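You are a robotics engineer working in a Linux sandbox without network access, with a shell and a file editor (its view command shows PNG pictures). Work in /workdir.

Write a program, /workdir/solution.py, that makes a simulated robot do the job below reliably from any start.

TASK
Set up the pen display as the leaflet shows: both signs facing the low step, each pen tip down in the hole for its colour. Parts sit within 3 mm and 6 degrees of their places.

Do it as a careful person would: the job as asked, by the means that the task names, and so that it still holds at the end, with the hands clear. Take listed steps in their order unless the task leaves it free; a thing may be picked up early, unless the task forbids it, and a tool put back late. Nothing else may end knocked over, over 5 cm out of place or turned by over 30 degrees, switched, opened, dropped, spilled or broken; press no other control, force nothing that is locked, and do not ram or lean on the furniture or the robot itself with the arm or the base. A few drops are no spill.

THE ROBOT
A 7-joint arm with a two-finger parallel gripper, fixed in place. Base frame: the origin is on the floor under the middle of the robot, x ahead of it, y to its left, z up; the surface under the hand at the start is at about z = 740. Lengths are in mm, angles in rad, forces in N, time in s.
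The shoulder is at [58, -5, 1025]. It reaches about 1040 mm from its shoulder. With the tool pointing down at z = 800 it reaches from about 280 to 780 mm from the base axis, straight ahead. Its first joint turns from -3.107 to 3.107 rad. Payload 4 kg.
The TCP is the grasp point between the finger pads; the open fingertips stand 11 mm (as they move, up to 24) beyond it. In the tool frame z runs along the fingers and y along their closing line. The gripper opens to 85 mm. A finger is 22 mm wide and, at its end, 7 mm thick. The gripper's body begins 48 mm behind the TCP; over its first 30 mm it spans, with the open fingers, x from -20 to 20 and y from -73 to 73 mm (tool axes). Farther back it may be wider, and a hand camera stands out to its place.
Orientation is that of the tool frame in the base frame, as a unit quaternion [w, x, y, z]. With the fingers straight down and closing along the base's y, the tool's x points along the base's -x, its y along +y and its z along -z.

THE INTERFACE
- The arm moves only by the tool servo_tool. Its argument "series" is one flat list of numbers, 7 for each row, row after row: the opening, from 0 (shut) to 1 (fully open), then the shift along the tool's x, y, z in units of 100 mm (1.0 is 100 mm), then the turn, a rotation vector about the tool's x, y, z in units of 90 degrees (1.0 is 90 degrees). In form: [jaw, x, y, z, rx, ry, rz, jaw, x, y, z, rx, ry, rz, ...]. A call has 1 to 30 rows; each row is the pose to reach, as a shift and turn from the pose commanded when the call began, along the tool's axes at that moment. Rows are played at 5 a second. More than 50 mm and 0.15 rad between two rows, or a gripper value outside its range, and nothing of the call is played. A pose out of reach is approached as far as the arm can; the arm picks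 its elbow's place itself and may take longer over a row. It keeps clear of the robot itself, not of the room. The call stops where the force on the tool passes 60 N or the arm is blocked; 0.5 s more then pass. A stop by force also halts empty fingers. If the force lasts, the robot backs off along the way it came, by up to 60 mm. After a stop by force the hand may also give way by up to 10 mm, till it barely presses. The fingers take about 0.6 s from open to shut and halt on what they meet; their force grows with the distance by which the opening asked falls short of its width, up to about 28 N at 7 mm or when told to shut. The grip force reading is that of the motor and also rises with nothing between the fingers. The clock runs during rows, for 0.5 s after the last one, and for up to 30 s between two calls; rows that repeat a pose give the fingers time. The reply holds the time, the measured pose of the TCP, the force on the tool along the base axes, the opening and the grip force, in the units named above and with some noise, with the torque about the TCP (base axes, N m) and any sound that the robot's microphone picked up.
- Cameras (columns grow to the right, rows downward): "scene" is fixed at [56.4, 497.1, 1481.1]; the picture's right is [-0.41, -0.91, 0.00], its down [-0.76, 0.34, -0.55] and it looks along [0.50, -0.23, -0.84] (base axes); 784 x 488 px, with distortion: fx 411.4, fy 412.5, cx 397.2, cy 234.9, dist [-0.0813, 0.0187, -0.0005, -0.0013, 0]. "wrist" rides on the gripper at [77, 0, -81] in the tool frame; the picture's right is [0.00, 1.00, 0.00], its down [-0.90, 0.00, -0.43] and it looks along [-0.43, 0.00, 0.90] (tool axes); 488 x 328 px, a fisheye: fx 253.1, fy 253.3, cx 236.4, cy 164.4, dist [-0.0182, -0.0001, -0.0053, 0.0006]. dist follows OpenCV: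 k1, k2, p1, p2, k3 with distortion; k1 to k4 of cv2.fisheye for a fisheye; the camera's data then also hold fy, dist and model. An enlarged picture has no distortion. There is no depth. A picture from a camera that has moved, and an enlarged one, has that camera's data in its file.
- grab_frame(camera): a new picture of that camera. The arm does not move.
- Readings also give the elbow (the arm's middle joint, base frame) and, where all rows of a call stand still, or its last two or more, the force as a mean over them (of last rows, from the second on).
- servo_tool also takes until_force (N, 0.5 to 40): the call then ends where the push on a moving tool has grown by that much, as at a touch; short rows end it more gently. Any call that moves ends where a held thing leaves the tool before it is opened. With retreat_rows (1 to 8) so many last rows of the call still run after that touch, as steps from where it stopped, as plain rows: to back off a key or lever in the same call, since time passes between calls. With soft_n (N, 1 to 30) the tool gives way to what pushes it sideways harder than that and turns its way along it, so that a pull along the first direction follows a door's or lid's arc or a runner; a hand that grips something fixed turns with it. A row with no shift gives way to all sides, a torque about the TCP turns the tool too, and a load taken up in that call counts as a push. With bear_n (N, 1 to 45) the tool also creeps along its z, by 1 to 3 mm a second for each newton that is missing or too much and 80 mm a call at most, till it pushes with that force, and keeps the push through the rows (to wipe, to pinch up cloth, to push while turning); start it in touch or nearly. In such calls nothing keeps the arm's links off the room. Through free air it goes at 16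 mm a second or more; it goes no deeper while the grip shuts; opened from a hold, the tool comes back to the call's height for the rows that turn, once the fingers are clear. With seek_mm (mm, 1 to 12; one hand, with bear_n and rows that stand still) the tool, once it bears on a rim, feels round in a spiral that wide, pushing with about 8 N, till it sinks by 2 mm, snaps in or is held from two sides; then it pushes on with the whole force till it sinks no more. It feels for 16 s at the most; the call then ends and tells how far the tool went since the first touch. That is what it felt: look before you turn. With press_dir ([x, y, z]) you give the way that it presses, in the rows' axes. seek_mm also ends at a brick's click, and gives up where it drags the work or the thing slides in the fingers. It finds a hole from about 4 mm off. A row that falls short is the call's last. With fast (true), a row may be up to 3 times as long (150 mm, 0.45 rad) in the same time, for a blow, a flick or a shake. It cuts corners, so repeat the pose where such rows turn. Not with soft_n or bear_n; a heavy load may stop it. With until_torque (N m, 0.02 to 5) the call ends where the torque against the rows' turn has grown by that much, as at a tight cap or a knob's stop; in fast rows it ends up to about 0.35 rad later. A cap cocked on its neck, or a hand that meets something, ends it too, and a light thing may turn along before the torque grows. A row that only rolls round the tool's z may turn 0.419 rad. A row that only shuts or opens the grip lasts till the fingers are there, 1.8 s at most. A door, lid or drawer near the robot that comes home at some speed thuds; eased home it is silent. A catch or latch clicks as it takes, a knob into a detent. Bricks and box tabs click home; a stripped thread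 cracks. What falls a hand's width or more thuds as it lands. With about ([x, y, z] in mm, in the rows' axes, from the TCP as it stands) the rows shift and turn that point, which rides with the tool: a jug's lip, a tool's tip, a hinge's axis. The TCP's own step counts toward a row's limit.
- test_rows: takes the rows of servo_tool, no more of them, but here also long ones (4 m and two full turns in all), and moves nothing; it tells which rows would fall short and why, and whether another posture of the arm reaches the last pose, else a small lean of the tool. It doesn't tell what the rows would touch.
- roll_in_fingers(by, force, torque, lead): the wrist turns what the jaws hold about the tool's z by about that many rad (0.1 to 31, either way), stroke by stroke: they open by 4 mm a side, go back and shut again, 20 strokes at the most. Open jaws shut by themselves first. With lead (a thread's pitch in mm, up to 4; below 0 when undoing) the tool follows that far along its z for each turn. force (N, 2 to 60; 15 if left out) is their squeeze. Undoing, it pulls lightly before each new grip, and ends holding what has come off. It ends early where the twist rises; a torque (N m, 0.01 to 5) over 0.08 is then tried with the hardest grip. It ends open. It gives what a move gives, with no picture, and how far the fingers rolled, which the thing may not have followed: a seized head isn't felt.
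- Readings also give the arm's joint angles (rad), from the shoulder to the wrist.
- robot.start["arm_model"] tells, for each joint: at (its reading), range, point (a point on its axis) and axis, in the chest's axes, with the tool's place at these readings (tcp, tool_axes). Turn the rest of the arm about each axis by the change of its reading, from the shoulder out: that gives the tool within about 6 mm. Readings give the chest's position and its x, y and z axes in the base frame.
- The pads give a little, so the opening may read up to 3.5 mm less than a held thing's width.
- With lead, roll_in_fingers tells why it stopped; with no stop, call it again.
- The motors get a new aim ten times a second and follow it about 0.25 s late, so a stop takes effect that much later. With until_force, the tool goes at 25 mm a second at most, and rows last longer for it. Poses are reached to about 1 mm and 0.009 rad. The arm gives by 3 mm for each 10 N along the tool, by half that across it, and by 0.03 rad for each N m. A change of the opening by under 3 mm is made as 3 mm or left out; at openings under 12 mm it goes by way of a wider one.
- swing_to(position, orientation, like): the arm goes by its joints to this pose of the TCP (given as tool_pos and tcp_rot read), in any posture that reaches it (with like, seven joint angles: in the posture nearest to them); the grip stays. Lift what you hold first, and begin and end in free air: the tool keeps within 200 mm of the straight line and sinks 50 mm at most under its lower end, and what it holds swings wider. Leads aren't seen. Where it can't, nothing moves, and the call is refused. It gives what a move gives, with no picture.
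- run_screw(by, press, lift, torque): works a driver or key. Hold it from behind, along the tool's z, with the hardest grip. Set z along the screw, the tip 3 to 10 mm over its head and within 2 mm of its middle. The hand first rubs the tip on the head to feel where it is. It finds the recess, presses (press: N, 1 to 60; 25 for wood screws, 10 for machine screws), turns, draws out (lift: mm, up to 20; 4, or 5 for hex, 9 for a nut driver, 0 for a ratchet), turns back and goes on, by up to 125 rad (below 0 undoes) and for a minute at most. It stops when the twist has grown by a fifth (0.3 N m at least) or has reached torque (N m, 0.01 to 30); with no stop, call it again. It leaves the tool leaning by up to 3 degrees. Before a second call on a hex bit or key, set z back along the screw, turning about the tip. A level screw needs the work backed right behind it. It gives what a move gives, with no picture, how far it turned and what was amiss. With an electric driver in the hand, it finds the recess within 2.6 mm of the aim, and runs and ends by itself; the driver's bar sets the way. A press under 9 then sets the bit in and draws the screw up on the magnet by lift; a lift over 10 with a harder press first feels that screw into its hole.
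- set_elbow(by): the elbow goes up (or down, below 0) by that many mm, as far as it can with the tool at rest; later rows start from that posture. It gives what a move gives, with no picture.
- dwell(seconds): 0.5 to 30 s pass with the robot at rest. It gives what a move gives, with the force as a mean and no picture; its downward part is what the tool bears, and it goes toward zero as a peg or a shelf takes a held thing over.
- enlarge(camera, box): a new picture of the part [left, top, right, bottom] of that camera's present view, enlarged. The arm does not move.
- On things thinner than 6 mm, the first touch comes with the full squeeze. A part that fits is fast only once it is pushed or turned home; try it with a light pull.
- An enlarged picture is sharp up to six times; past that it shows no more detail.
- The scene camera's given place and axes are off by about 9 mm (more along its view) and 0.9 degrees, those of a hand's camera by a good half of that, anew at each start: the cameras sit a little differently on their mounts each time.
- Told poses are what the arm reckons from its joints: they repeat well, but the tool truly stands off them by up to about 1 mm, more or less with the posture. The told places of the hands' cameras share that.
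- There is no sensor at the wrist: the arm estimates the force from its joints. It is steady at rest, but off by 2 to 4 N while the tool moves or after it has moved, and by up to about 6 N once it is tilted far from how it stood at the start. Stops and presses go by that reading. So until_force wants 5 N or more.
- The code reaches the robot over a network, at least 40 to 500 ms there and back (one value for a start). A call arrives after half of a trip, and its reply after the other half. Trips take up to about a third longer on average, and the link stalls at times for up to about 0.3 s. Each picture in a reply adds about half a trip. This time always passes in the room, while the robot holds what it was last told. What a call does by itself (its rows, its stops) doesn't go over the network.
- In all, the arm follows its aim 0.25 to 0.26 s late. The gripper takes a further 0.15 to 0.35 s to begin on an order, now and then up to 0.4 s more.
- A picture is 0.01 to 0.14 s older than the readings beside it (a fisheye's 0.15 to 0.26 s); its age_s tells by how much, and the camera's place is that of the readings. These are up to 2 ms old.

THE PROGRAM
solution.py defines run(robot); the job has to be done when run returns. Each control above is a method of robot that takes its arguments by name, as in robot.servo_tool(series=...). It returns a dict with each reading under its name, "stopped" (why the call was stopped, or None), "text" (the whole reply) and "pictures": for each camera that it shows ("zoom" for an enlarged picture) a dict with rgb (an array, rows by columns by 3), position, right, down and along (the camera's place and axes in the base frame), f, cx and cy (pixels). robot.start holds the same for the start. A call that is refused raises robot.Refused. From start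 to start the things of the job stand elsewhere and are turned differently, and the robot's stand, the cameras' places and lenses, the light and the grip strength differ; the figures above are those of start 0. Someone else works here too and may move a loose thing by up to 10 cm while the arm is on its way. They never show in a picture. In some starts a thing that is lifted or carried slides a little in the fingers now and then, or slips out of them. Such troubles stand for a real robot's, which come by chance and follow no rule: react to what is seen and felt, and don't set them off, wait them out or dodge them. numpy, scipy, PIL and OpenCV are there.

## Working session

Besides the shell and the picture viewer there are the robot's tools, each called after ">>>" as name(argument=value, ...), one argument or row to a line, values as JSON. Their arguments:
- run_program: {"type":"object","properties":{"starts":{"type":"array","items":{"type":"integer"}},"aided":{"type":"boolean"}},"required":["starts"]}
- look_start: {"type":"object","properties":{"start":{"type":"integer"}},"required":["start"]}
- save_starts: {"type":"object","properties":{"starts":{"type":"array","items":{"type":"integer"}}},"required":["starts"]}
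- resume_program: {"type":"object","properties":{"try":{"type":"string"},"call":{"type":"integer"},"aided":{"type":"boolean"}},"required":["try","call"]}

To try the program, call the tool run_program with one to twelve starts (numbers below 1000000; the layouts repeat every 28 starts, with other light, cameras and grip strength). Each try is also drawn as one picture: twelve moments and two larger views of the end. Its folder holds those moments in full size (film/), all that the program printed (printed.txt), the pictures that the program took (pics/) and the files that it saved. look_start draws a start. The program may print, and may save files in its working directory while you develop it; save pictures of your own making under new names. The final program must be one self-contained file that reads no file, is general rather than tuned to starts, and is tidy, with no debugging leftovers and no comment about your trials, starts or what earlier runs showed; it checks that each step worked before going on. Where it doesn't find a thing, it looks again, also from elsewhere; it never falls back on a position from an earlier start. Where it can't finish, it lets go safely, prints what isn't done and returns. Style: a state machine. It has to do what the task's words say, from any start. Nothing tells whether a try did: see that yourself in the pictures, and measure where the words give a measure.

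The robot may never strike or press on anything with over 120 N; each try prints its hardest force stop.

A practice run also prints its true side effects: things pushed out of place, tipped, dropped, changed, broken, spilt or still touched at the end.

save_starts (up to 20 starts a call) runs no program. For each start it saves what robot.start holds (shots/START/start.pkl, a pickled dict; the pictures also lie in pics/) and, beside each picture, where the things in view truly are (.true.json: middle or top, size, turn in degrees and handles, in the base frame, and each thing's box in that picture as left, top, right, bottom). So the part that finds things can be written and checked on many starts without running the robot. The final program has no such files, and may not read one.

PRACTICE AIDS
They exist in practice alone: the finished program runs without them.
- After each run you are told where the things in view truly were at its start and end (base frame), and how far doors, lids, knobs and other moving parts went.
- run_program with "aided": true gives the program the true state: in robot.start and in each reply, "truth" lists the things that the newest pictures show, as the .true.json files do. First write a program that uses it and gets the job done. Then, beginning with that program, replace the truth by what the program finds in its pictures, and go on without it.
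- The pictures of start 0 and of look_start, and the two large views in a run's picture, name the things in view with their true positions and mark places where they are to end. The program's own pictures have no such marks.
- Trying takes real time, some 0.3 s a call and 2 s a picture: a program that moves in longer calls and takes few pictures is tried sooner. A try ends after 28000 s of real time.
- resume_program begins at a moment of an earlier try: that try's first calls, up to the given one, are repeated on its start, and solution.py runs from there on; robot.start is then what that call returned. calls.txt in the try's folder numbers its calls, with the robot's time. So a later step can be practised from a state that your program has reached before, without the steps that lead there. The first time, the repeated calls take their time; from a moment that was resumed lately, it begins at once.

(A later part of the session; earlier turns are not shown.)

```bash
cd /workdir/dev; cat p5*.py p6*.py
```

```text
# ---------------------------------------------------------------- finding things

ROUGH = doubt([5, 5, 8], [0.015, 0.015, 0.05])
ON_TABLE = doubt([2, 2, 0.6], [0.002, 0.002, 0.012])
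ASKEW = doubt([4, 4, 4], [0.1, 0.1, 0.06])


def ranked(fits):
    return sorted(fits, key=lambda fit: -fit.share ** 2 * np.sqrt(fit.count))


def find_level(holder, shape, centre, half, views, others, spread):
    """The best fit of a holder, dressed as shape, that lies within half of centre."""
    level, yaws = shift(*centre[:2], holder.height), np.arange(0, np.pi, 0.05)
    return ranked(refine(shape, T @ flat(0, 0, 0, flip), [view], others, spread) for view in views
                  for T in sweep(holder.outline, level, view, others, half, yaws, 6) for flip in HALF_TURNS)[0]


def fit_steps(T, view, others, tool):
    """A side in the fingers shows only its rim: the edges across it tell how it has slid, the others how it leans."""
    slides = doubt([3, 0, 5], [0, 0.08, 0], tool)[:, [0, 2, 4]]
    slide = best_twists(lambda twists, blur: edge_scores(SIDE_STEPS, T, twists, view, others, blur), slides, 6000, 0.08)[0]
    return refine(SIDE, T @ untwist(slide), [view], others, doubt([0.01, 0.5, 0.01], [0.006, 1e-4, 0.006], tool))


def pen_scores(hue, T, twists, view, others, blur):
    """By how much the hue is stronger just inside of a pen's outline than outside, at each of these twists from T."""
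    heights = np.r_[0.5:24:1.5, 24:124:5, 124:145:1.5]
    radii = np.interp(heights, *PEN_PROFILE.T)[:, None]
    axis, side = heights[:, None] * UP, unit(np.cross(UP, apply(inv(T), view.camera[:3, 3])))
    inside = np.vstack([axis + k * np.maximum(radii - 1.2, 0) * side for k in (-1, 0, 1)])
    outside = np.vstack([axis + k * (radii + 1.2) * side for k in (-1, 1)] + [z * UP for z in np.r_[-7:-1, 149:155]])
    means = []
    for points in (inside, outside):
        points = points[view.unhidden(apply(T, points), others)]
        if len(points) < 12:
            return np.zeros(len(twists))
        means.append(lookup(view.field(blur, hue), scattered(view, T, twists, points)).mean(1))
    return means[0] - means[1]


def fit_pen(hue, T, views, others, spread, tries=1500):
    """A pen's glitter blurs its edges, so it is fitted by its colour. The colour's contrast stands for the share."""
    def score(twists, blur):
        return np.mean([pen_scores(hue, T, twists, view, others, blur) for view in views], 0)

    best = best_twists(score, spread, tries, 0.01)[:1]
    return Fit(T @ untwist(best[0]), np.sqrt(max(score(best, 1.0)[0], 0.0) * 1.4), 100)


def pen_colour(hue, T, views, others):
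    """How well the upper end of a pen at T, where it doesn't mirror the light, agrees with the hue."""
    points = apply(T, np.arange(122.0, 145.0, 0.5)[:, None] * UP)
    colours = np.vstack([lookup(view.soft, view.pixels(points[view.unhidden(points, others)])) for view in views])
    return float(likeness(colours, hue).mean()) if len(colours) else 0.0


def hue_patches(view, hue, z, width, others):
    """The larger patches of this hue that are less wide than width, each as points at height z."""
    image, plane = view.top_down(z, view.camera[:2, 3], 560, 2.0)
    mask = cv2.morphologyEx(likeness(image, hue), cv2.MORPH_TOPHAT, np.ones((width // 2, width // 2))) > 0.25
    mask[mask] = view.unhidden(plane[mask], others)
    count, labels = cv2.connectedComponents(cv2.morphologyEx(mask.astype(np.uint8), cv2.MORPH_CLOSE, np.ones((3, 3))))
    sizes = np.bincount(labels.ravel())
    return [plane[labels == k] for k in sorted(range(1, count), key=lambda k: -sizes[k])[:5] if sizes[k] > 80]


def lying(part, lie, x, y, z, yaw=0.0):
    """The part's pose when it lies in this way on a surface at height z, with its middle over x, y."""
    T = pose(turn=lie) @ shift(*-part.shape.middle)
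    return flat(x, y, z - apply(T, part.shape.points)[:, 2].min(), yaw) @ T


def loosely(part):
    """The doubt about a part that may lean on something."""
    middle = shift(*part.shape.middle)
    return doubt([8, 5, 10], [0.08, 0.15, 1e-4], middle) if part.kind is PENS else doubt([5] * 3, [0.14] * 3, middle)


def fit_near(part, T, views, others, spread, tries=1500):
    if part.kind is PENS:
        return fit_pen(part.hue, T, views, others, spread, tries)
    return hunt(part.shape, T, views, others, spread, tries)


def guess_poses(part, view, centre, others):
    """Fits of a part that lies loose anywhere round centre, best first."""
    fits = []
    if part.kind is PENS:
        for patch in hue_patches(view, part.hue, TABLE_Z + 16, 26, others):
            along = np.linalg.svd(patch - patch.mean(0), full_matrices=False)[2][0]
            T = lying(part, FACE_UP, *patch.mean(0)[:2], TABLE_Z + 10, np.arctan2(along[1], along[0]))
            fits.append(fit_pen(part.hue, T, [view], others, 2 * loosely(part)))
        return ranked(fits)
    spots = [(centre, 260)] if part.hue is None else [(patch.mean(0), 50) for patch in
                                                      hue_patches(view, part.hue, TABLE_Z + 45, 110, others)]
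    for spot, half in spots:
        for lie in part.kind.lies:
            for z in (TABLE_Z, TABLE_Z + 20):
                for T in sweep(part.shape, lying(part, lie, *spot[:2], z), view, others, half, np.arange(0, 6.28, 0.06)):
                    fits.append(refine(part.shape, T, [view], others, ASKEW))
    return ranked(fits)


def fit_loose(part, T, views, others):
    """The part's pose near T, from close views. A pen may lie either way round."""
    starts = [fit_near(part, T, views, others, loosely(part), 6000).T]
    if part.kind is PENS and T[2, 2] < 0.7:
        starts.append(starts[0] @ turn_about(PEN.middle, (np.pi, 0, 0)))
    fits = ranked(fit_near(part, start, views, others, 0.35 * loosely(part)) for start in starts)
    log("  loose", [round(fit.share, 3) for fit in fits])  #dbg
    return fits[0]


def print_on(sign, view, others):
    """How much the brightness varies over the face of the sign that the view shows."""
    side = np.sign(apply(inv(sign.T), view.camera[:3, 3])[1])
    x, z = np.meshgrid(np.arange(-65.0, 65.0, 0.7), np.arange(12.0, sign.shape.high[2] - 5, 0.7))
    points = apply(sign.T, np.stack([x, np.full_like(x, 2 * side), z], -1))
    seen = view.unhidden(points.reshape(-1, 3), others).reshape(x.shape)
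    grey = lookup(view.soft, view.pixels(points)).mean(2)
    steps = np.abs(grey[:, 3:] - grey[:, :-3])[seen[:, 3:] & seen[:, :-3]]
    return float(steps.mean() / (grey.mean() + 20)) if len(steps) > 300 else np.nan


# ---------------------------------------------------------------- moving among the things

class Transfer:
    """One move of a part: the grasp, the seat that it goes to and its pose there, in the holder's frame."""

    def __init__(self, grasp, seat, seated, cost):
        self.grasp, self.seat, self.seated, self.cost = grasp, seat, seated, cost

    @property
    def T(self):
        return self.seat.holder.T @ self.seated


class Mover:
    """Chooses poses and ways for the hand that keep clear of the things and within the arm's reach."""

    def __init__(self, arm, world):
        self.arm, self.world = arm, world

    def body(self):
        """Points all over the hand and what it holds, in the tool frame."""
        held = [apply(part.local, part.kind.points - sag * UP) for part in self.world.parts
                if part.holder is self.arm for sag in (0, part.kind.droop)]
        return np.vstack([hand_points(self.arm.width)[::3]] + held)

    def rising(self, T, height):
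        """The way up from T: straight as far as the arm reaches, then tipping."""
        return [T, shift(0, 0, np.clip(self.arm.headroom(T), 0, max(height, 0))) @ T,
                self.arm.reachable(shift(0, 0, max(height, 0)) @ T)]

    def sinking(self, T):
        """The way down to T from the hand's present height."""
        return self.rising(T, self.arm.aim[2, 3] - T[2, 3])[::-1]

    def above(self, T, least, margin):
        """T raised until the hand is over all that stands within margin of it."""
        return self.rising(T, max(least, self.world.lift_needed(apply(T, self.body()), margin)))[-1]

    def vantage(self, target, yaw, distance):
        """A pose from which the hand camera has the target in the clear part of its picture."""
        target, body = np.asarray(target, float), self.body()
        for far in distance + 30 * np.arange(8):
            T = self.arm.reachable(hand_down(target + (far - 81) * UP, yaw) @ shift(0.27 * far - 77), target)
            if self.world.gap(apply(T, body)) > 20:
                break
        return T

    def way_to(self, goal):
        """Poses on the way to the goal: straight if that is free, else over the things between."""
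        arm, world, body = self.arm, self.world, self.body()
        path = arm.crossing(arm.aim, goal)
        if all(world.gap(apply(T, body)) >= 30 and arm.stretch(T) < 2 for T in path):
            return path
        level = max(T[2, 3] + max(world.lift_needed(apply(T, body)), 0) for T in path)
        for height in level + np.array([0, 20, 40, 70]):
            across = [arm.reachable(shift(0, 0, height - T[2, 3]) @ T) for T in path]
            if all(world.gap(apply(T, body)) >= 14 for T in across):
                break
        log("  way", round(min(world.gap(apply(T, body)) for T in across), 1), "level", round(height))  #dbg
        return self.rising(arm.aim, height - arm.aim[2, 3]) + across + self.rising(goal, height - goal[2, 3])[::-1]

    def travel(self, goal):
        for _ in range(2):
            if not self.arm.play(self.arm.through(self.way_to(goal)) + [goal] * 2):
                log("  travel stop", self.arm.reply["stopped"], self.arm.joints)  #dbg
                if np.linalg.norm(self.arm.force) > 15:
                    raise Trouble("the hand met something on its way")
            distance, angle = apart(goal, self.arm.T)
            if distance < 5 and angle < 0.04:
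                return
            log("  travel miss", distance, angle, self.arm.reply["stopped"], self.arm.joints)  #dbg
        raise Trouble("the hand did not get there")

    def best_transfer(self, part, T, seat):
        """The move from T to the seat that leaves the hand the most room and reach; None if there is none."""
        arm, world, best = self.arm, self.world, None
        lift = world.lift_to_free(part, T)
        for grasp in part.kind.grasps:
            pick = T @ grasp.T
            if pick[2, 2] > -0.45 or (best and grasp.cost > best.cost):
                continue
            taking, leaving = hand_points(grasp.opening), hand_points(grasp.parting)
            pick_gap = min(world.gap(apply(pick @ shift(0, 0, -h), taking), part) for h in (0, 15, 35, 60))
            for spin in part.kind.spins if pick_gap > 0 else ():
                seated = seat.local @ flat(0, 0, 0, spin)
                place = seat.holder.T @ seated @ grasp.T
                stretch = max(arm.stretch(shift(0, 0, lift) @ pick), arm.stretch(shift(0, 0, seat.sink + 8) @ place))
                if stretch > 7:
                    continue
                place_gap = min(world.gap(apply(shift(0, 0, h) @ place, leaving), part) for h in (0, 20, 45))
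                rolls = np.abs([arm.roll_at(pick), arm.roll_at(place), arm.roll_at(pick) - arm.roll_at(place)])
                cost = (grasp.cost + 0.3 * max(stretch + 5, 0) + max(2 - pick_gap, 0) + max(2 - place_gap, 0)
                        + 0.1 * rolls.sum() + 2 * np.maximum(rolls[:2] - 2.7, 0).sum() + 3 * (1 + (seated @ grasp.T)[1, 0]))
                if place_gap > -50 * seat.tilt and (best is None or cost < best.cost):
                    best = Transfer(grasp, seat, seated, cost)
                    best.info = np.array([part.kind.grasps.index(grasp), spin, pick_gap, place_gap, stretch, lift]).round(1)  #dbg
        return best

    def plan(self, part):
        """The part's next move: to its seat or, where no grasp serves at both ends, to a rest for a new grasp."""
        direct = self.best_transfer(part, part.T, part.seat)
        if direct:
            return direct
        rests = [rest for rest in self.world.free(self.world.rests[part.kind]) if self.best_transfer(part, rest.T, part.seat)]
        transfers = [transfer for transfer in (self.best_transfer(part, part.T, rest) for rest in rests) if transfer]
        if not transfers:
            raise Trouble("no grasp takes it from where it lies to its place")
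        return min(transfers, key=lambda transfer: transfer.cost)
```

```bash
cd /workdir/dev; cat p7*.py
```

```text
# ---------------------------------------------------------------- the job

TROUBLES_PER_PART, TROUBLES_IN_ALL = 5, 20

# Where a part is set down, attempt after attempt: steps along and across the fingers' pads.
NUDGES = [(0, 0), (0, 0), (1, 0), (-1, 0), (0, 0.6), (0, -0.6), (2, 0), (-2, 0), (0, 0)]


class Job:
    """The state machine. Each state does one step, checks it and returns the next state, or raises Trouble."""

    def __init__(self, robot):
        self.robot = robot
        self.arm = Arm(robot)
        self.eyes = Eyes(robot, self.arm)
        self.world = World(self.arm)
        self.mover = Mover(self.arm, self.world)
        self.overviews = []
        self.part = self.transfer = self.last_pose = self.origin = None
        self.attempts = self.troubles = 0
        self.surveyed = False

    def run(self):
        state = self.find_base
        state = resume(self) or state  #dbg
        while state:
            hook(self, state)  #dbg
            try:
                state = state()
            except (Trouble, self.robot.Refused) as trouble:
                print(f"{state.__name__} {self.part.name if self.part else ''}: {trouble}")
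                log("TROUBLE", trouble, self.arm.reply["t"], self.arm.width, self.arm.reply["stopped"])  #dbg
                state = self.after_trouble(state)
        missing = [part.name for part in self.world.parts if not part.done]
        print("Not done: " + ", ".join(missing) if missing else "The pen display is set up.")
        verdict(self)  #dbg

    def after_trouble(self, state):
        self.troubles += 1
        if self.part:
            self.part.troubles += 1
        if state == self.park:
            return None
        if state == self.put_back or self.troubles > TROUBLES_IN_ALL + 2:
            return self.park
        return self.recover

    # ---- looking

    def facing(self, target):
        """The yaw that keeps the wrist's present roll over the target."""
        return np.arctan2(target[1], target[0]) + np.clip(self.arm.roll_at(self.arm.T), -2.2, 2.2)

    def go_and_see(self, target, distance, yaw=None):
        self.mover.travel(self.mover.vantage(target, self.facing(target) if yaw is None else yaw, distance))

    def look_round(self, centre, radius):
        """Goes over centre and then round it, and yields a wide view from each place."""
        bearing = np.arctan2(centre[1], centre[0])
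        spots = [(0, 0)] + [(radius * np.cos(bearing + a), radius * np.sin(bearing + a)) for a in (1.57, 3.14, -1.57, 0)]
        for k, spot in enumerate(spots):
            target = np.array([*np.add(centre[:2], spot), TABLE_Z])
            target[:2] = unit(target[:2]) * np.clip(np.linalg.norm(target[:2]), 380, 700)
            self.go_and_see(target, 420, np.arctan2(target[1], target[0]) + 1.3 * (-1) ** k)
            yield self.eyes.wide()

    def spot_holder(self, holder, views, centre, half):
        """Searches the views for the holder. Tells whether it is there."""
        shape, others = self.world.dressed(holder)
        spread = ON_TABLE if self.surveyed or holder is not self.world.base else ROUGH
        fit = refine(shape, find_level(holder, shape, centre, half, views, others, spread).T, views, others, spread)
        log("  spot", holder.name, twist(fit.T), round(fit.share, 2), fit.count)  #dbg
        if fit.good(0.6, 100):
            holder.set(fit.T)
        return fit.good(0.6, 100)

    def find_holder(self, holder, centre, half):
        if not any(self.spot_holder(holder, [view], centre, half) for view in self.look_round(centre, 0.6 * half)):
            raise Trouble(f"the {holder.name} is nowhere to be seen")

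    def measure_holder(self, holder):
        """Fits the holder and its load to a new picture. Returns that view, or None if the holder isn't there."""
        shape, others = self.world.dressed(holder)
        view = self.eyes.close(shape, holder.T, others)
        fit = hunt(shape, flat(*holder.T[:2, 3], holder.height, yaw_of(holder.T)), [view], others, ON_TABLE)
        log("  holder", holder.name, twist(inv(holder.T) @ fit.T), round(fit.share, 2), fit.count)  #dbg
        if not fit.good(0.62):
            return None
        holder.set(fit.T)
        return view

    def measure_part(self, part, *spreads):
        """Fits the part to a new picture, with more doubt only where that fits clearly better."""
        others = self.world.solids(part)
        view = self.eyes.close(part.shape, part.T, others, 18)
        best = None
        for spread in spreads:
            fit = fit_near(part, part.T, [view], others, spread)
            if best is None or fit.share > best.share + 0.08:
                best = fit
            log("  part", twist(inv(part.T) @ fit.T), round(fit.share, 2), fit.count)  #dbg
            if best.good(0.75, 20):
                break
        seen = best.good(0.45 if part.kind is PENS else 0.6, 20)
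        if seen and part.kind is not PENS:
            part.set(best.T)
        return seen

    def measure_held(self):
        """Follows a part that has slid in the fingers, as far as the camera can tell."""
        part, tool = self.part, inv(self.part.local)
        if self.transfer.grasp.width > 20:
            self.measure_part(part, doubt([1.5, 0.5, 1.5], [0.006, 0.02, 0.006], tool),
                              doubt([5, 0.5, 7], [0.01, 0.12, 0.01], tool))
        elif part.kind is SIDES:
            others = self.world.solids(part)
            fit = fit_steps(part.T, self.eyes.close(SIDE, part.T, others, 18), others, tool)
            log("  steps", twist(inv(part.T) @ fit.T), round(fit.share, 2), fit.count)  #dbg
            part.set(fit.T)
        elif part.kind is not PENS:
            self.measure_part(part, doubt([2.5, 0.5, 0.01], [0.006, 1e-4, 0.006], shift(*tool[:3, 3])))

    def settle(self, part, seat, seated):
        """Notes the part as sitting in the seat if it was measured there. Tells whether it was."""
        off = twist(inv(seat.holder.T @ seated) @ part.T)
        log("  settle", off)  #dbg
        if part.kind is not PENS and (np.linalg.norm(off[:3]) > 2.4 or np.linalg.norm(off[3:]) > 0.07):
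            return False
        part.sit(seat, seated)
        return True

    # ---- states: getting to know the table

    def find_base(self):
        arm, base = self.arm, self.world.base
        self.part, self.surveyed, self.overviews = None, False, []
        found = not self.troubles and self.spot_holder(base, [self.eyes.lens], arm.T[:3, 3], 500)
        arm.play(arm.through(self.mover.rising(arm.T, TABLE_Z + 340 - arm.T[2, 3])))
        if not found:
            self.find_holder(base, arm.T[:3, 3], 500)
        return self.calibrate

    def calibrate(self):
        """Learns from six views of the base how the hand camera sits."""
        eyes, base = self.eyes, self.world.base
        centre, views, fits = base.T[:3, 3], [], []
        for distance, roll in ((400, 2.1), (400, 0), (400, -2.1), (240, -2.1), (240, 0), (240, 2.1)):
            self.go_and_see(centre, distance, np.arctan2(centre[1], centre[0]) + roll)
            if distance > 300:
                self.overviews.append(eyes.wide())
            views.append(eyes.close(BASE, base.T, [], 16))
            fit = find_level(base, BASE, centre, 45, views[-1:], [], 2 * ROUGH)
            fits.append(hunt(BASE, fit.T, views[-1:], [], ROUGH))
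        mount, T, residual = calibrate(views, [fit.T for fit in fits], eyes.mount)
        log("  base", twist(T), "residual", residual, [round(f.share, 2) for f in fits], twist(inv(eyes.told_mount) @ mount))  #dbg
        if residual > 2.0:
            raise Trouble("the views of the base disagree")
        eyes.mount = mount
        base.set(T)
        for view in self.overviews:
            view.mount = mount
        return self.find_boards

    def find_boards(self):
        centre = self.world.base.centre
        for board in (self.world.pen_board, self.world.parts_board):
            if not self.spot_holder(board, self.overviews, centre, 500):
                self.find_holder(board, centre, 500)
        return self.read_pen_board

    def read_pen_board(self):
        """Tells the pens apart by their colours, and the signs' faces by their print."""
        world, board, views = self.world, self.world.pen_board, []
        for side, y in ((1, 70), (-1, -20)):
            self.go_and_see(apply(board.T, (0, y, 20)), 360, yaw_of(board.T) + side * np.pi / 2)
            views.append(self.measure_holder(board))
        if not all(views):
            raise Trouble("the pen board is not where it was")
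        shares = np.array([[pen_colour(pen.hue, other.T, views, world.solids(other)) for other in world.pens]
                           for pen in world.pens])
        sockets = [world.pens[k].place for k in linear_sum_assignment(-shares)[1]]
        log("  colours", shares[linear_sum_assignment(-shares)])  #dbg
        for pen, socket in zip(world.pens, sockets):
            pen.sit(socket, socket.local)
        for sign in world.signs:
            back, front = (print_on(sign, view, world.solids(sign)) for view in views)
            log("  print", back, front)  #dbg
            if back > 2 * front:
                sign.local = sign.local @ flat(0, 0, 0, np.pi)
        self.surveyed, self.part, self.last_pose = True, world.riser, world.parts_board.T @ shift(70, 60)
        return self.search

    # ---- states: moving one part

    def choose(self):
        """Takes the next part in the leaflet's order. Without a part of the stand, nothing can follow."""
        for self.part in self.world.parts:
            if not self.part.done and self.part.troubles < TROUBLES_PER_PART:
                return self.approach if self.part.known else self.search
            if not self.part.done and self.part.kind in (SIDES, RISERS, RAILS):
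                return self.park
        self.part = None
        return self.inspect

    def approach(self):
        """Goes over the part and makes sure that it is there."""
        part = self.part
        self.transfer = self.mover.plan(part)
        log("  plan", self.transfer.seat.holder.name, self.transfer.info)  #dbg
        self.arm.jaw = self.transfer.grasp.opening / 85
        self.mover.travel(self.mover.above(part.T @ self.transfer.grasp.T, 50, 60))
        if part.kind is PENS and part.holder and not self.measure_holder(part.holder):
            raise Trouble(f"the {part.holder.name} is not where it was")
        if not self.measure_part(part, part.kind.play, 2.5 * part.kind.play):
            raise Trouble("it is not where it was")
        return self.take

    def take(self):
        arm, part, grasp = self.arm, self.part, self.transfer.grasp
        pick, lift = part.T @ grasp.T, self.world.lift_to_free(part, part.T)
        arm.play(arm.through(self.mover.sinking(pick @ shift(0, 0, -30)), 20))
        if not arm.move(pick, step=5, until_force=12):
            log("  touch", twist(inv(pick) @ arm.T))  #dbg
            if apart(pick, arm.T)[0] > 4:
                raise Trouble("the fingers met something")
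            arm.move(shift(0, 0, 1.5) @ arm.aim)
        arm.open_to(0)
        log("  grip", arm.width, arm.force, twist(inv(pick) @ arm.T))  #dbg
        if not -3.7 < arm.width - grasp.width < 2.5:
            raise Trouble("the fingers closed on something else")
        self.origin = arm.T
        part.rest_on(arm, part.T)
        part.local[1, 3] -= apply(part.local, grasp.T[:3, 3])[1]
        arm.move(shift(0, 0, lift) @ arm.aim, step=8)
        return self.carry

    def hand_for(self, height, aside=(0, 0, 0)):
        """The tool's pose that puts the held part so high over its seat."""
        seat = self.transfer.seat
        tipped = seat.T @ turn_about((0, 0, 16), (seat.tilt, 0, 0)) @ shift(0, 0, height) @ inv(seat.T)
        return shift(*aside) @ tipped @ self.transfer.T @ inv(self.part.local)

    def height(self):
        return self.part.T[2, 3] - self.transfer.T[2, 3]

    def lower(self, poses, force):
        """Lowers the part until it touches. A touch higher than the seat's rim shows that it has slid by so much."""
        if self.arm.play(poses, until_force=force):
            return
        excess = self.height() - self.transfer.seat.sink - 1.5
        log("  felt", self.height(), self.arm.force, str(self.arm.reply["stopped"])[:30])  #dbg
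        if excess > 32:
            raise Trouble("something is in the way")
        if excess > 1:
            self.part.set(shift(0, 0, -excess) @ self.part.T)

    def carry(self):
        """Brings the part over its seat, looks whether that is still there, and goes down to it."""
        seat, self.attempts = self.transfer.seat, 0
        aside = -8 * seat.holder.T[:3, 1] * (self.part.kind is RAILS)
        self.mover.travel(self.mover.above(self.hand_for(seat.sink + 8, aside), 15, 25))
        self.measure_held()
        if not self.measure_holder(seat.holder):
            return self.follow_holder
        self.lower(self.arm.through(self.mover.sinking(self.hand_for(seat.sink + 8, aside)), 5), 12)
        return self.insert

    def follow_holder(self):
        """Finds the base or board again, with the part in the hand."""
        holder = self.transfer.seat.holder
        self.part.troubles += 1
        self.find_holder(holder, holder.centre, 200)
        return self.carry if self.part.troubles < TROUBLES_PER_PART else self.put_back

    def insert(self):
        """Lines the part up with its seat and lowers it; where it lands on a rim, lifts it for another attempt."""
        arm, seat, pen = self.arm, self.transfer.seat, self.part.kind is PENS
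        if self.height() < seat.sink + 5:
            arm.move(shift(0, 0, seat.sink + 8 - self.height()) @ arm.aim, step=6)
        if self.attempts == len(NUDGES):
            raise Trouble("it does not go in")
        if not self.measure_holder(seat.holder):
            return self.follow_holder
        across = unit(arm.T[:3, 1] * (1, 1, 0))
        aside = (6 if pen else 2) * np.dot(NUDGES[self.attempts], [np.cross(across, UP), across])
        self.attempts += 1
        arm.move(self.hand_for(seat.sink + 3, aside), step=6)
        way = [self.hand_for(seat.sink - 20, aside), self.hand_for(seat.sink - 32), self.hand_for(seat.drop)] if pen \
            else [self.hand_for(seat.drop, aside)]
        self.lower(arm.through(way + way[-1:], 4 if pen else 2), 8)
        log("  down ", twist(inv(self.transfer.T) @ self.part.T), seat.holder.T[:3, :3].T @ arm.force)  #dbg
        self.measure_held()
        log("  seen ", twist(inv(self.transfer.T) @ self.part.T))  #dbg
        upright = apart(self.transfer.T, self.part.T)[1] < 0.06 + seat.tilt
        return self.release if upright and self.height() < seat.caught else self.insert

    def release(self):
        """Lets go and draws back. Behind a tipped part there is no room: there the hand leaves toward the front."""
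        arm, seat = self.arm, self.transfer.seat
        back = arm.aim
        if seat.tilt:
            arm.open_to(self.transfer.grasp.parting, shift(*-0.8 * seat.T[:3, 1]) @ arm.aim)
            back = turn_about(apply(arm.aim, (0, 0, 20)), (0.22 - seat.tilt) * seat.T[:3, 0]) @ arm.aim
        else:
            arm.open_to(self.transfer.grasp.parting)
        self.part.rest_on(seat.holder, self.transfer.T)
        way = self.mover.rising(back @ shift(0, 0, -30), 30)
        arm.play(arm.through([back] + way + way[-1:], 10))
        return self.check

    def check(self):
        """Sees whether the part sits in its seat. If it stands there askew, it is taken anew."""
        part = self.part
        if part in self.world.signs:
            self.go_and_see(part.centre, 230, yaw_of(part.holder.T) - np.pi / 2)
            self.measure_holder(part.holder)
        if not self.measure_part(part, part.kind.play, 2 * part.kind.play if part.kind is PENS else ASKEW):
            raise Trouble("it is not in its place")
        if not self.settle(part, self.transfer.seat, self.transfer.seated):
            part.troubles += 1
        return self.choose

    # ---- states: when something has gone wrong

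    def recover(self):
        """Gets the hand clear, then carries on with the part or looks at everything again."""
        arm, part = self.arm, self.part
        held = part is not None and part.holder is arm
        if held and arm.holding:
            return self.carry if part.troubles < TROUBLES_PER_PART - 1 and self.troubles < TROUBLES_IN_ALL else self.put_back
        if part is not None and part.known:
            self.last_pose = part.T
            part.rest_on(None, part.T)
            if held:
                part.lose()
        arm.open_to(max(arm.width + 6, 16))
        arm.play(arm.through(self.mover.rising(arm.aim, 45), 10))
        if self.troubles >= TROUBLES_IN_ALL:
            return self.park
        return self.survey if self.surveyed else self.find_base

    def survey(self):
        """Measures the base and the boards anew, and finds the one that has been moved."""
        for holder in self.world.holders:
            self.go_and_see(holder.centre, 400)
            if not self.measure_holder(holder):
                self.find_holder(holder, holder.centre, 200)
        return self.search if self.part and self.part.troubles < TROUBLES_PER_PART else self.choose

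    def search(self):
        """Looks for the part all round its last place: lying loose, or in a seat."""
        part, world = self.part, self.world
        part.lose()
        for view in self.look_round(self.last_pose[:3, 3], 220):
            others = world.solids(part)
            guesses = guess_poses(part, view, self.last_pose[:3, 3], others)
            for seat in world.free(world.rests[part.kind] + [part.seat]):
                T = min((seat.T @ flat(0, 0, 0, spin) for spin in HALF_TURNS), key=lambda T: apart(T, self.last_pose)[1])
                guesses.append(fit_near(part, T, [view], others, 2 * part.kind.play))
            guesses = [guess for guess in ranked(guesses) if guess.good(0.55)]
            log("  guesses", [(twist(g.T).round(1).tolist(), round(g.share, 2), g.count) for g in guesses[:4]])  #dbg
            for k, guess in enumerate(guesses[:4]):
                if all(apart(guess.T, other.T)[0] > 10 for other in guesses[:k]) and self.confirm(part, guess.T):
                    return self.choose
        part.troubles += 2
        raise Trouble("it is nowhere to be seen")

    def confirm(self, part, T):
        """Measures the part from two sides, if it is near T. Tells whether it is."""
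        centre, others, views = apply(T, part.shape.middle), self.world.solids(part), []
        for roll in (1, -1) if self.arm.roll_at(self.arm.T) > 0 else (-1, 1):
            self.go_and_see(centre, 250, np.arctan2(centre[1], centre[0]) + 1.2 * roll)
            views.append(self.eyes.close(part.shape, T, others, 30))
        fit = fit_loose(part, T, views, others)
        log("  confirm", twist(fit.T), round(fit.share, 2), fit.count)  #dbg
        if not fit.good(0.62):
            return False
        part.set(fit.T)
        for seat in self.world.free(self.world.rests[part.kind] + [part.seat]):
            for spin in part.kind.spins if seat is part.seat else QUARTER_TURNS:
                distance, angle = apart(seat.T @ flat(0, 0, 0, spin), fit.T)
                if distance < 12 and angle < 0.15 and self.settle(part, seat, seat.local @ flat(0, 0, 0, spin)):
                    return True
        return True

    def put_back(self):
        """Gives the part up: sets it down where it was taken."""
        arm, part = self.arm, self.part
        part.troubles = TROUBLES_PER_PART
        self.mover.travel(self.mover.above(self.origin, 30, 25))
        arm.play(arm.through(self.mover.sinking(self.origin), 4), until_force=8)
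        arm.open_to(self.transfer.grasp.opening)
        part.rest_on(None, part.T)
        arm.play(arm.through(self.mover.rising(arm.aim @ shift(0, 0, -30), 30), 10))
        return self.choose

    # ---- states: the end

    def inspect(self):
        """Looks the whole display over. A sign or pen that has left its place is set in again."""
        world, views = self.world, []
        for turn in (-0.6, 0.6):
            self.go_and_see(apply(world.base.T, (0, 0, 90)), 330, yaw_of(world.base.T) - np.pi / 2 + turn)
            views.append(self.measure_holder(world.base))
        if not all(views):
            raise Trouble("the base is not where it was")
        for part in world.signs + world.pens:
            if part.done:
                fit = fit_near(part, part.T, views, world.solids(part), 2 * part.kind.play)
                log("  inspect", part.name, twist(inv(part.T) @ fit.T), round(fit.share, 2), fit.count)  #dbg
                if not fit.good(0.45) or (part.kind is not PENS and apart(part.T, fit.T)[0] > 2.6):
                    self.part = part
                    raise Trouble("it has left its place")
        return self.park

    def park(self):
        """Leaves the hand empty, open and well over the table."""
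        arm = self.arm
        if arm.holding:
            arm.move(shift(0, 0, TABLE_Z - arm.aim[2, 3]) @ arm.aim, step=5, until_force=8)
            arm.open_to(arm.width + 14)
            self.part.lose()
        arm.play(arm.through(self.mover.rising(arm.aim, TABLE_Z + 340 - arm.aim[2, 3])))
        arm.open_to(85)
        return None


def run(robot):
    Job(robot).run()
```

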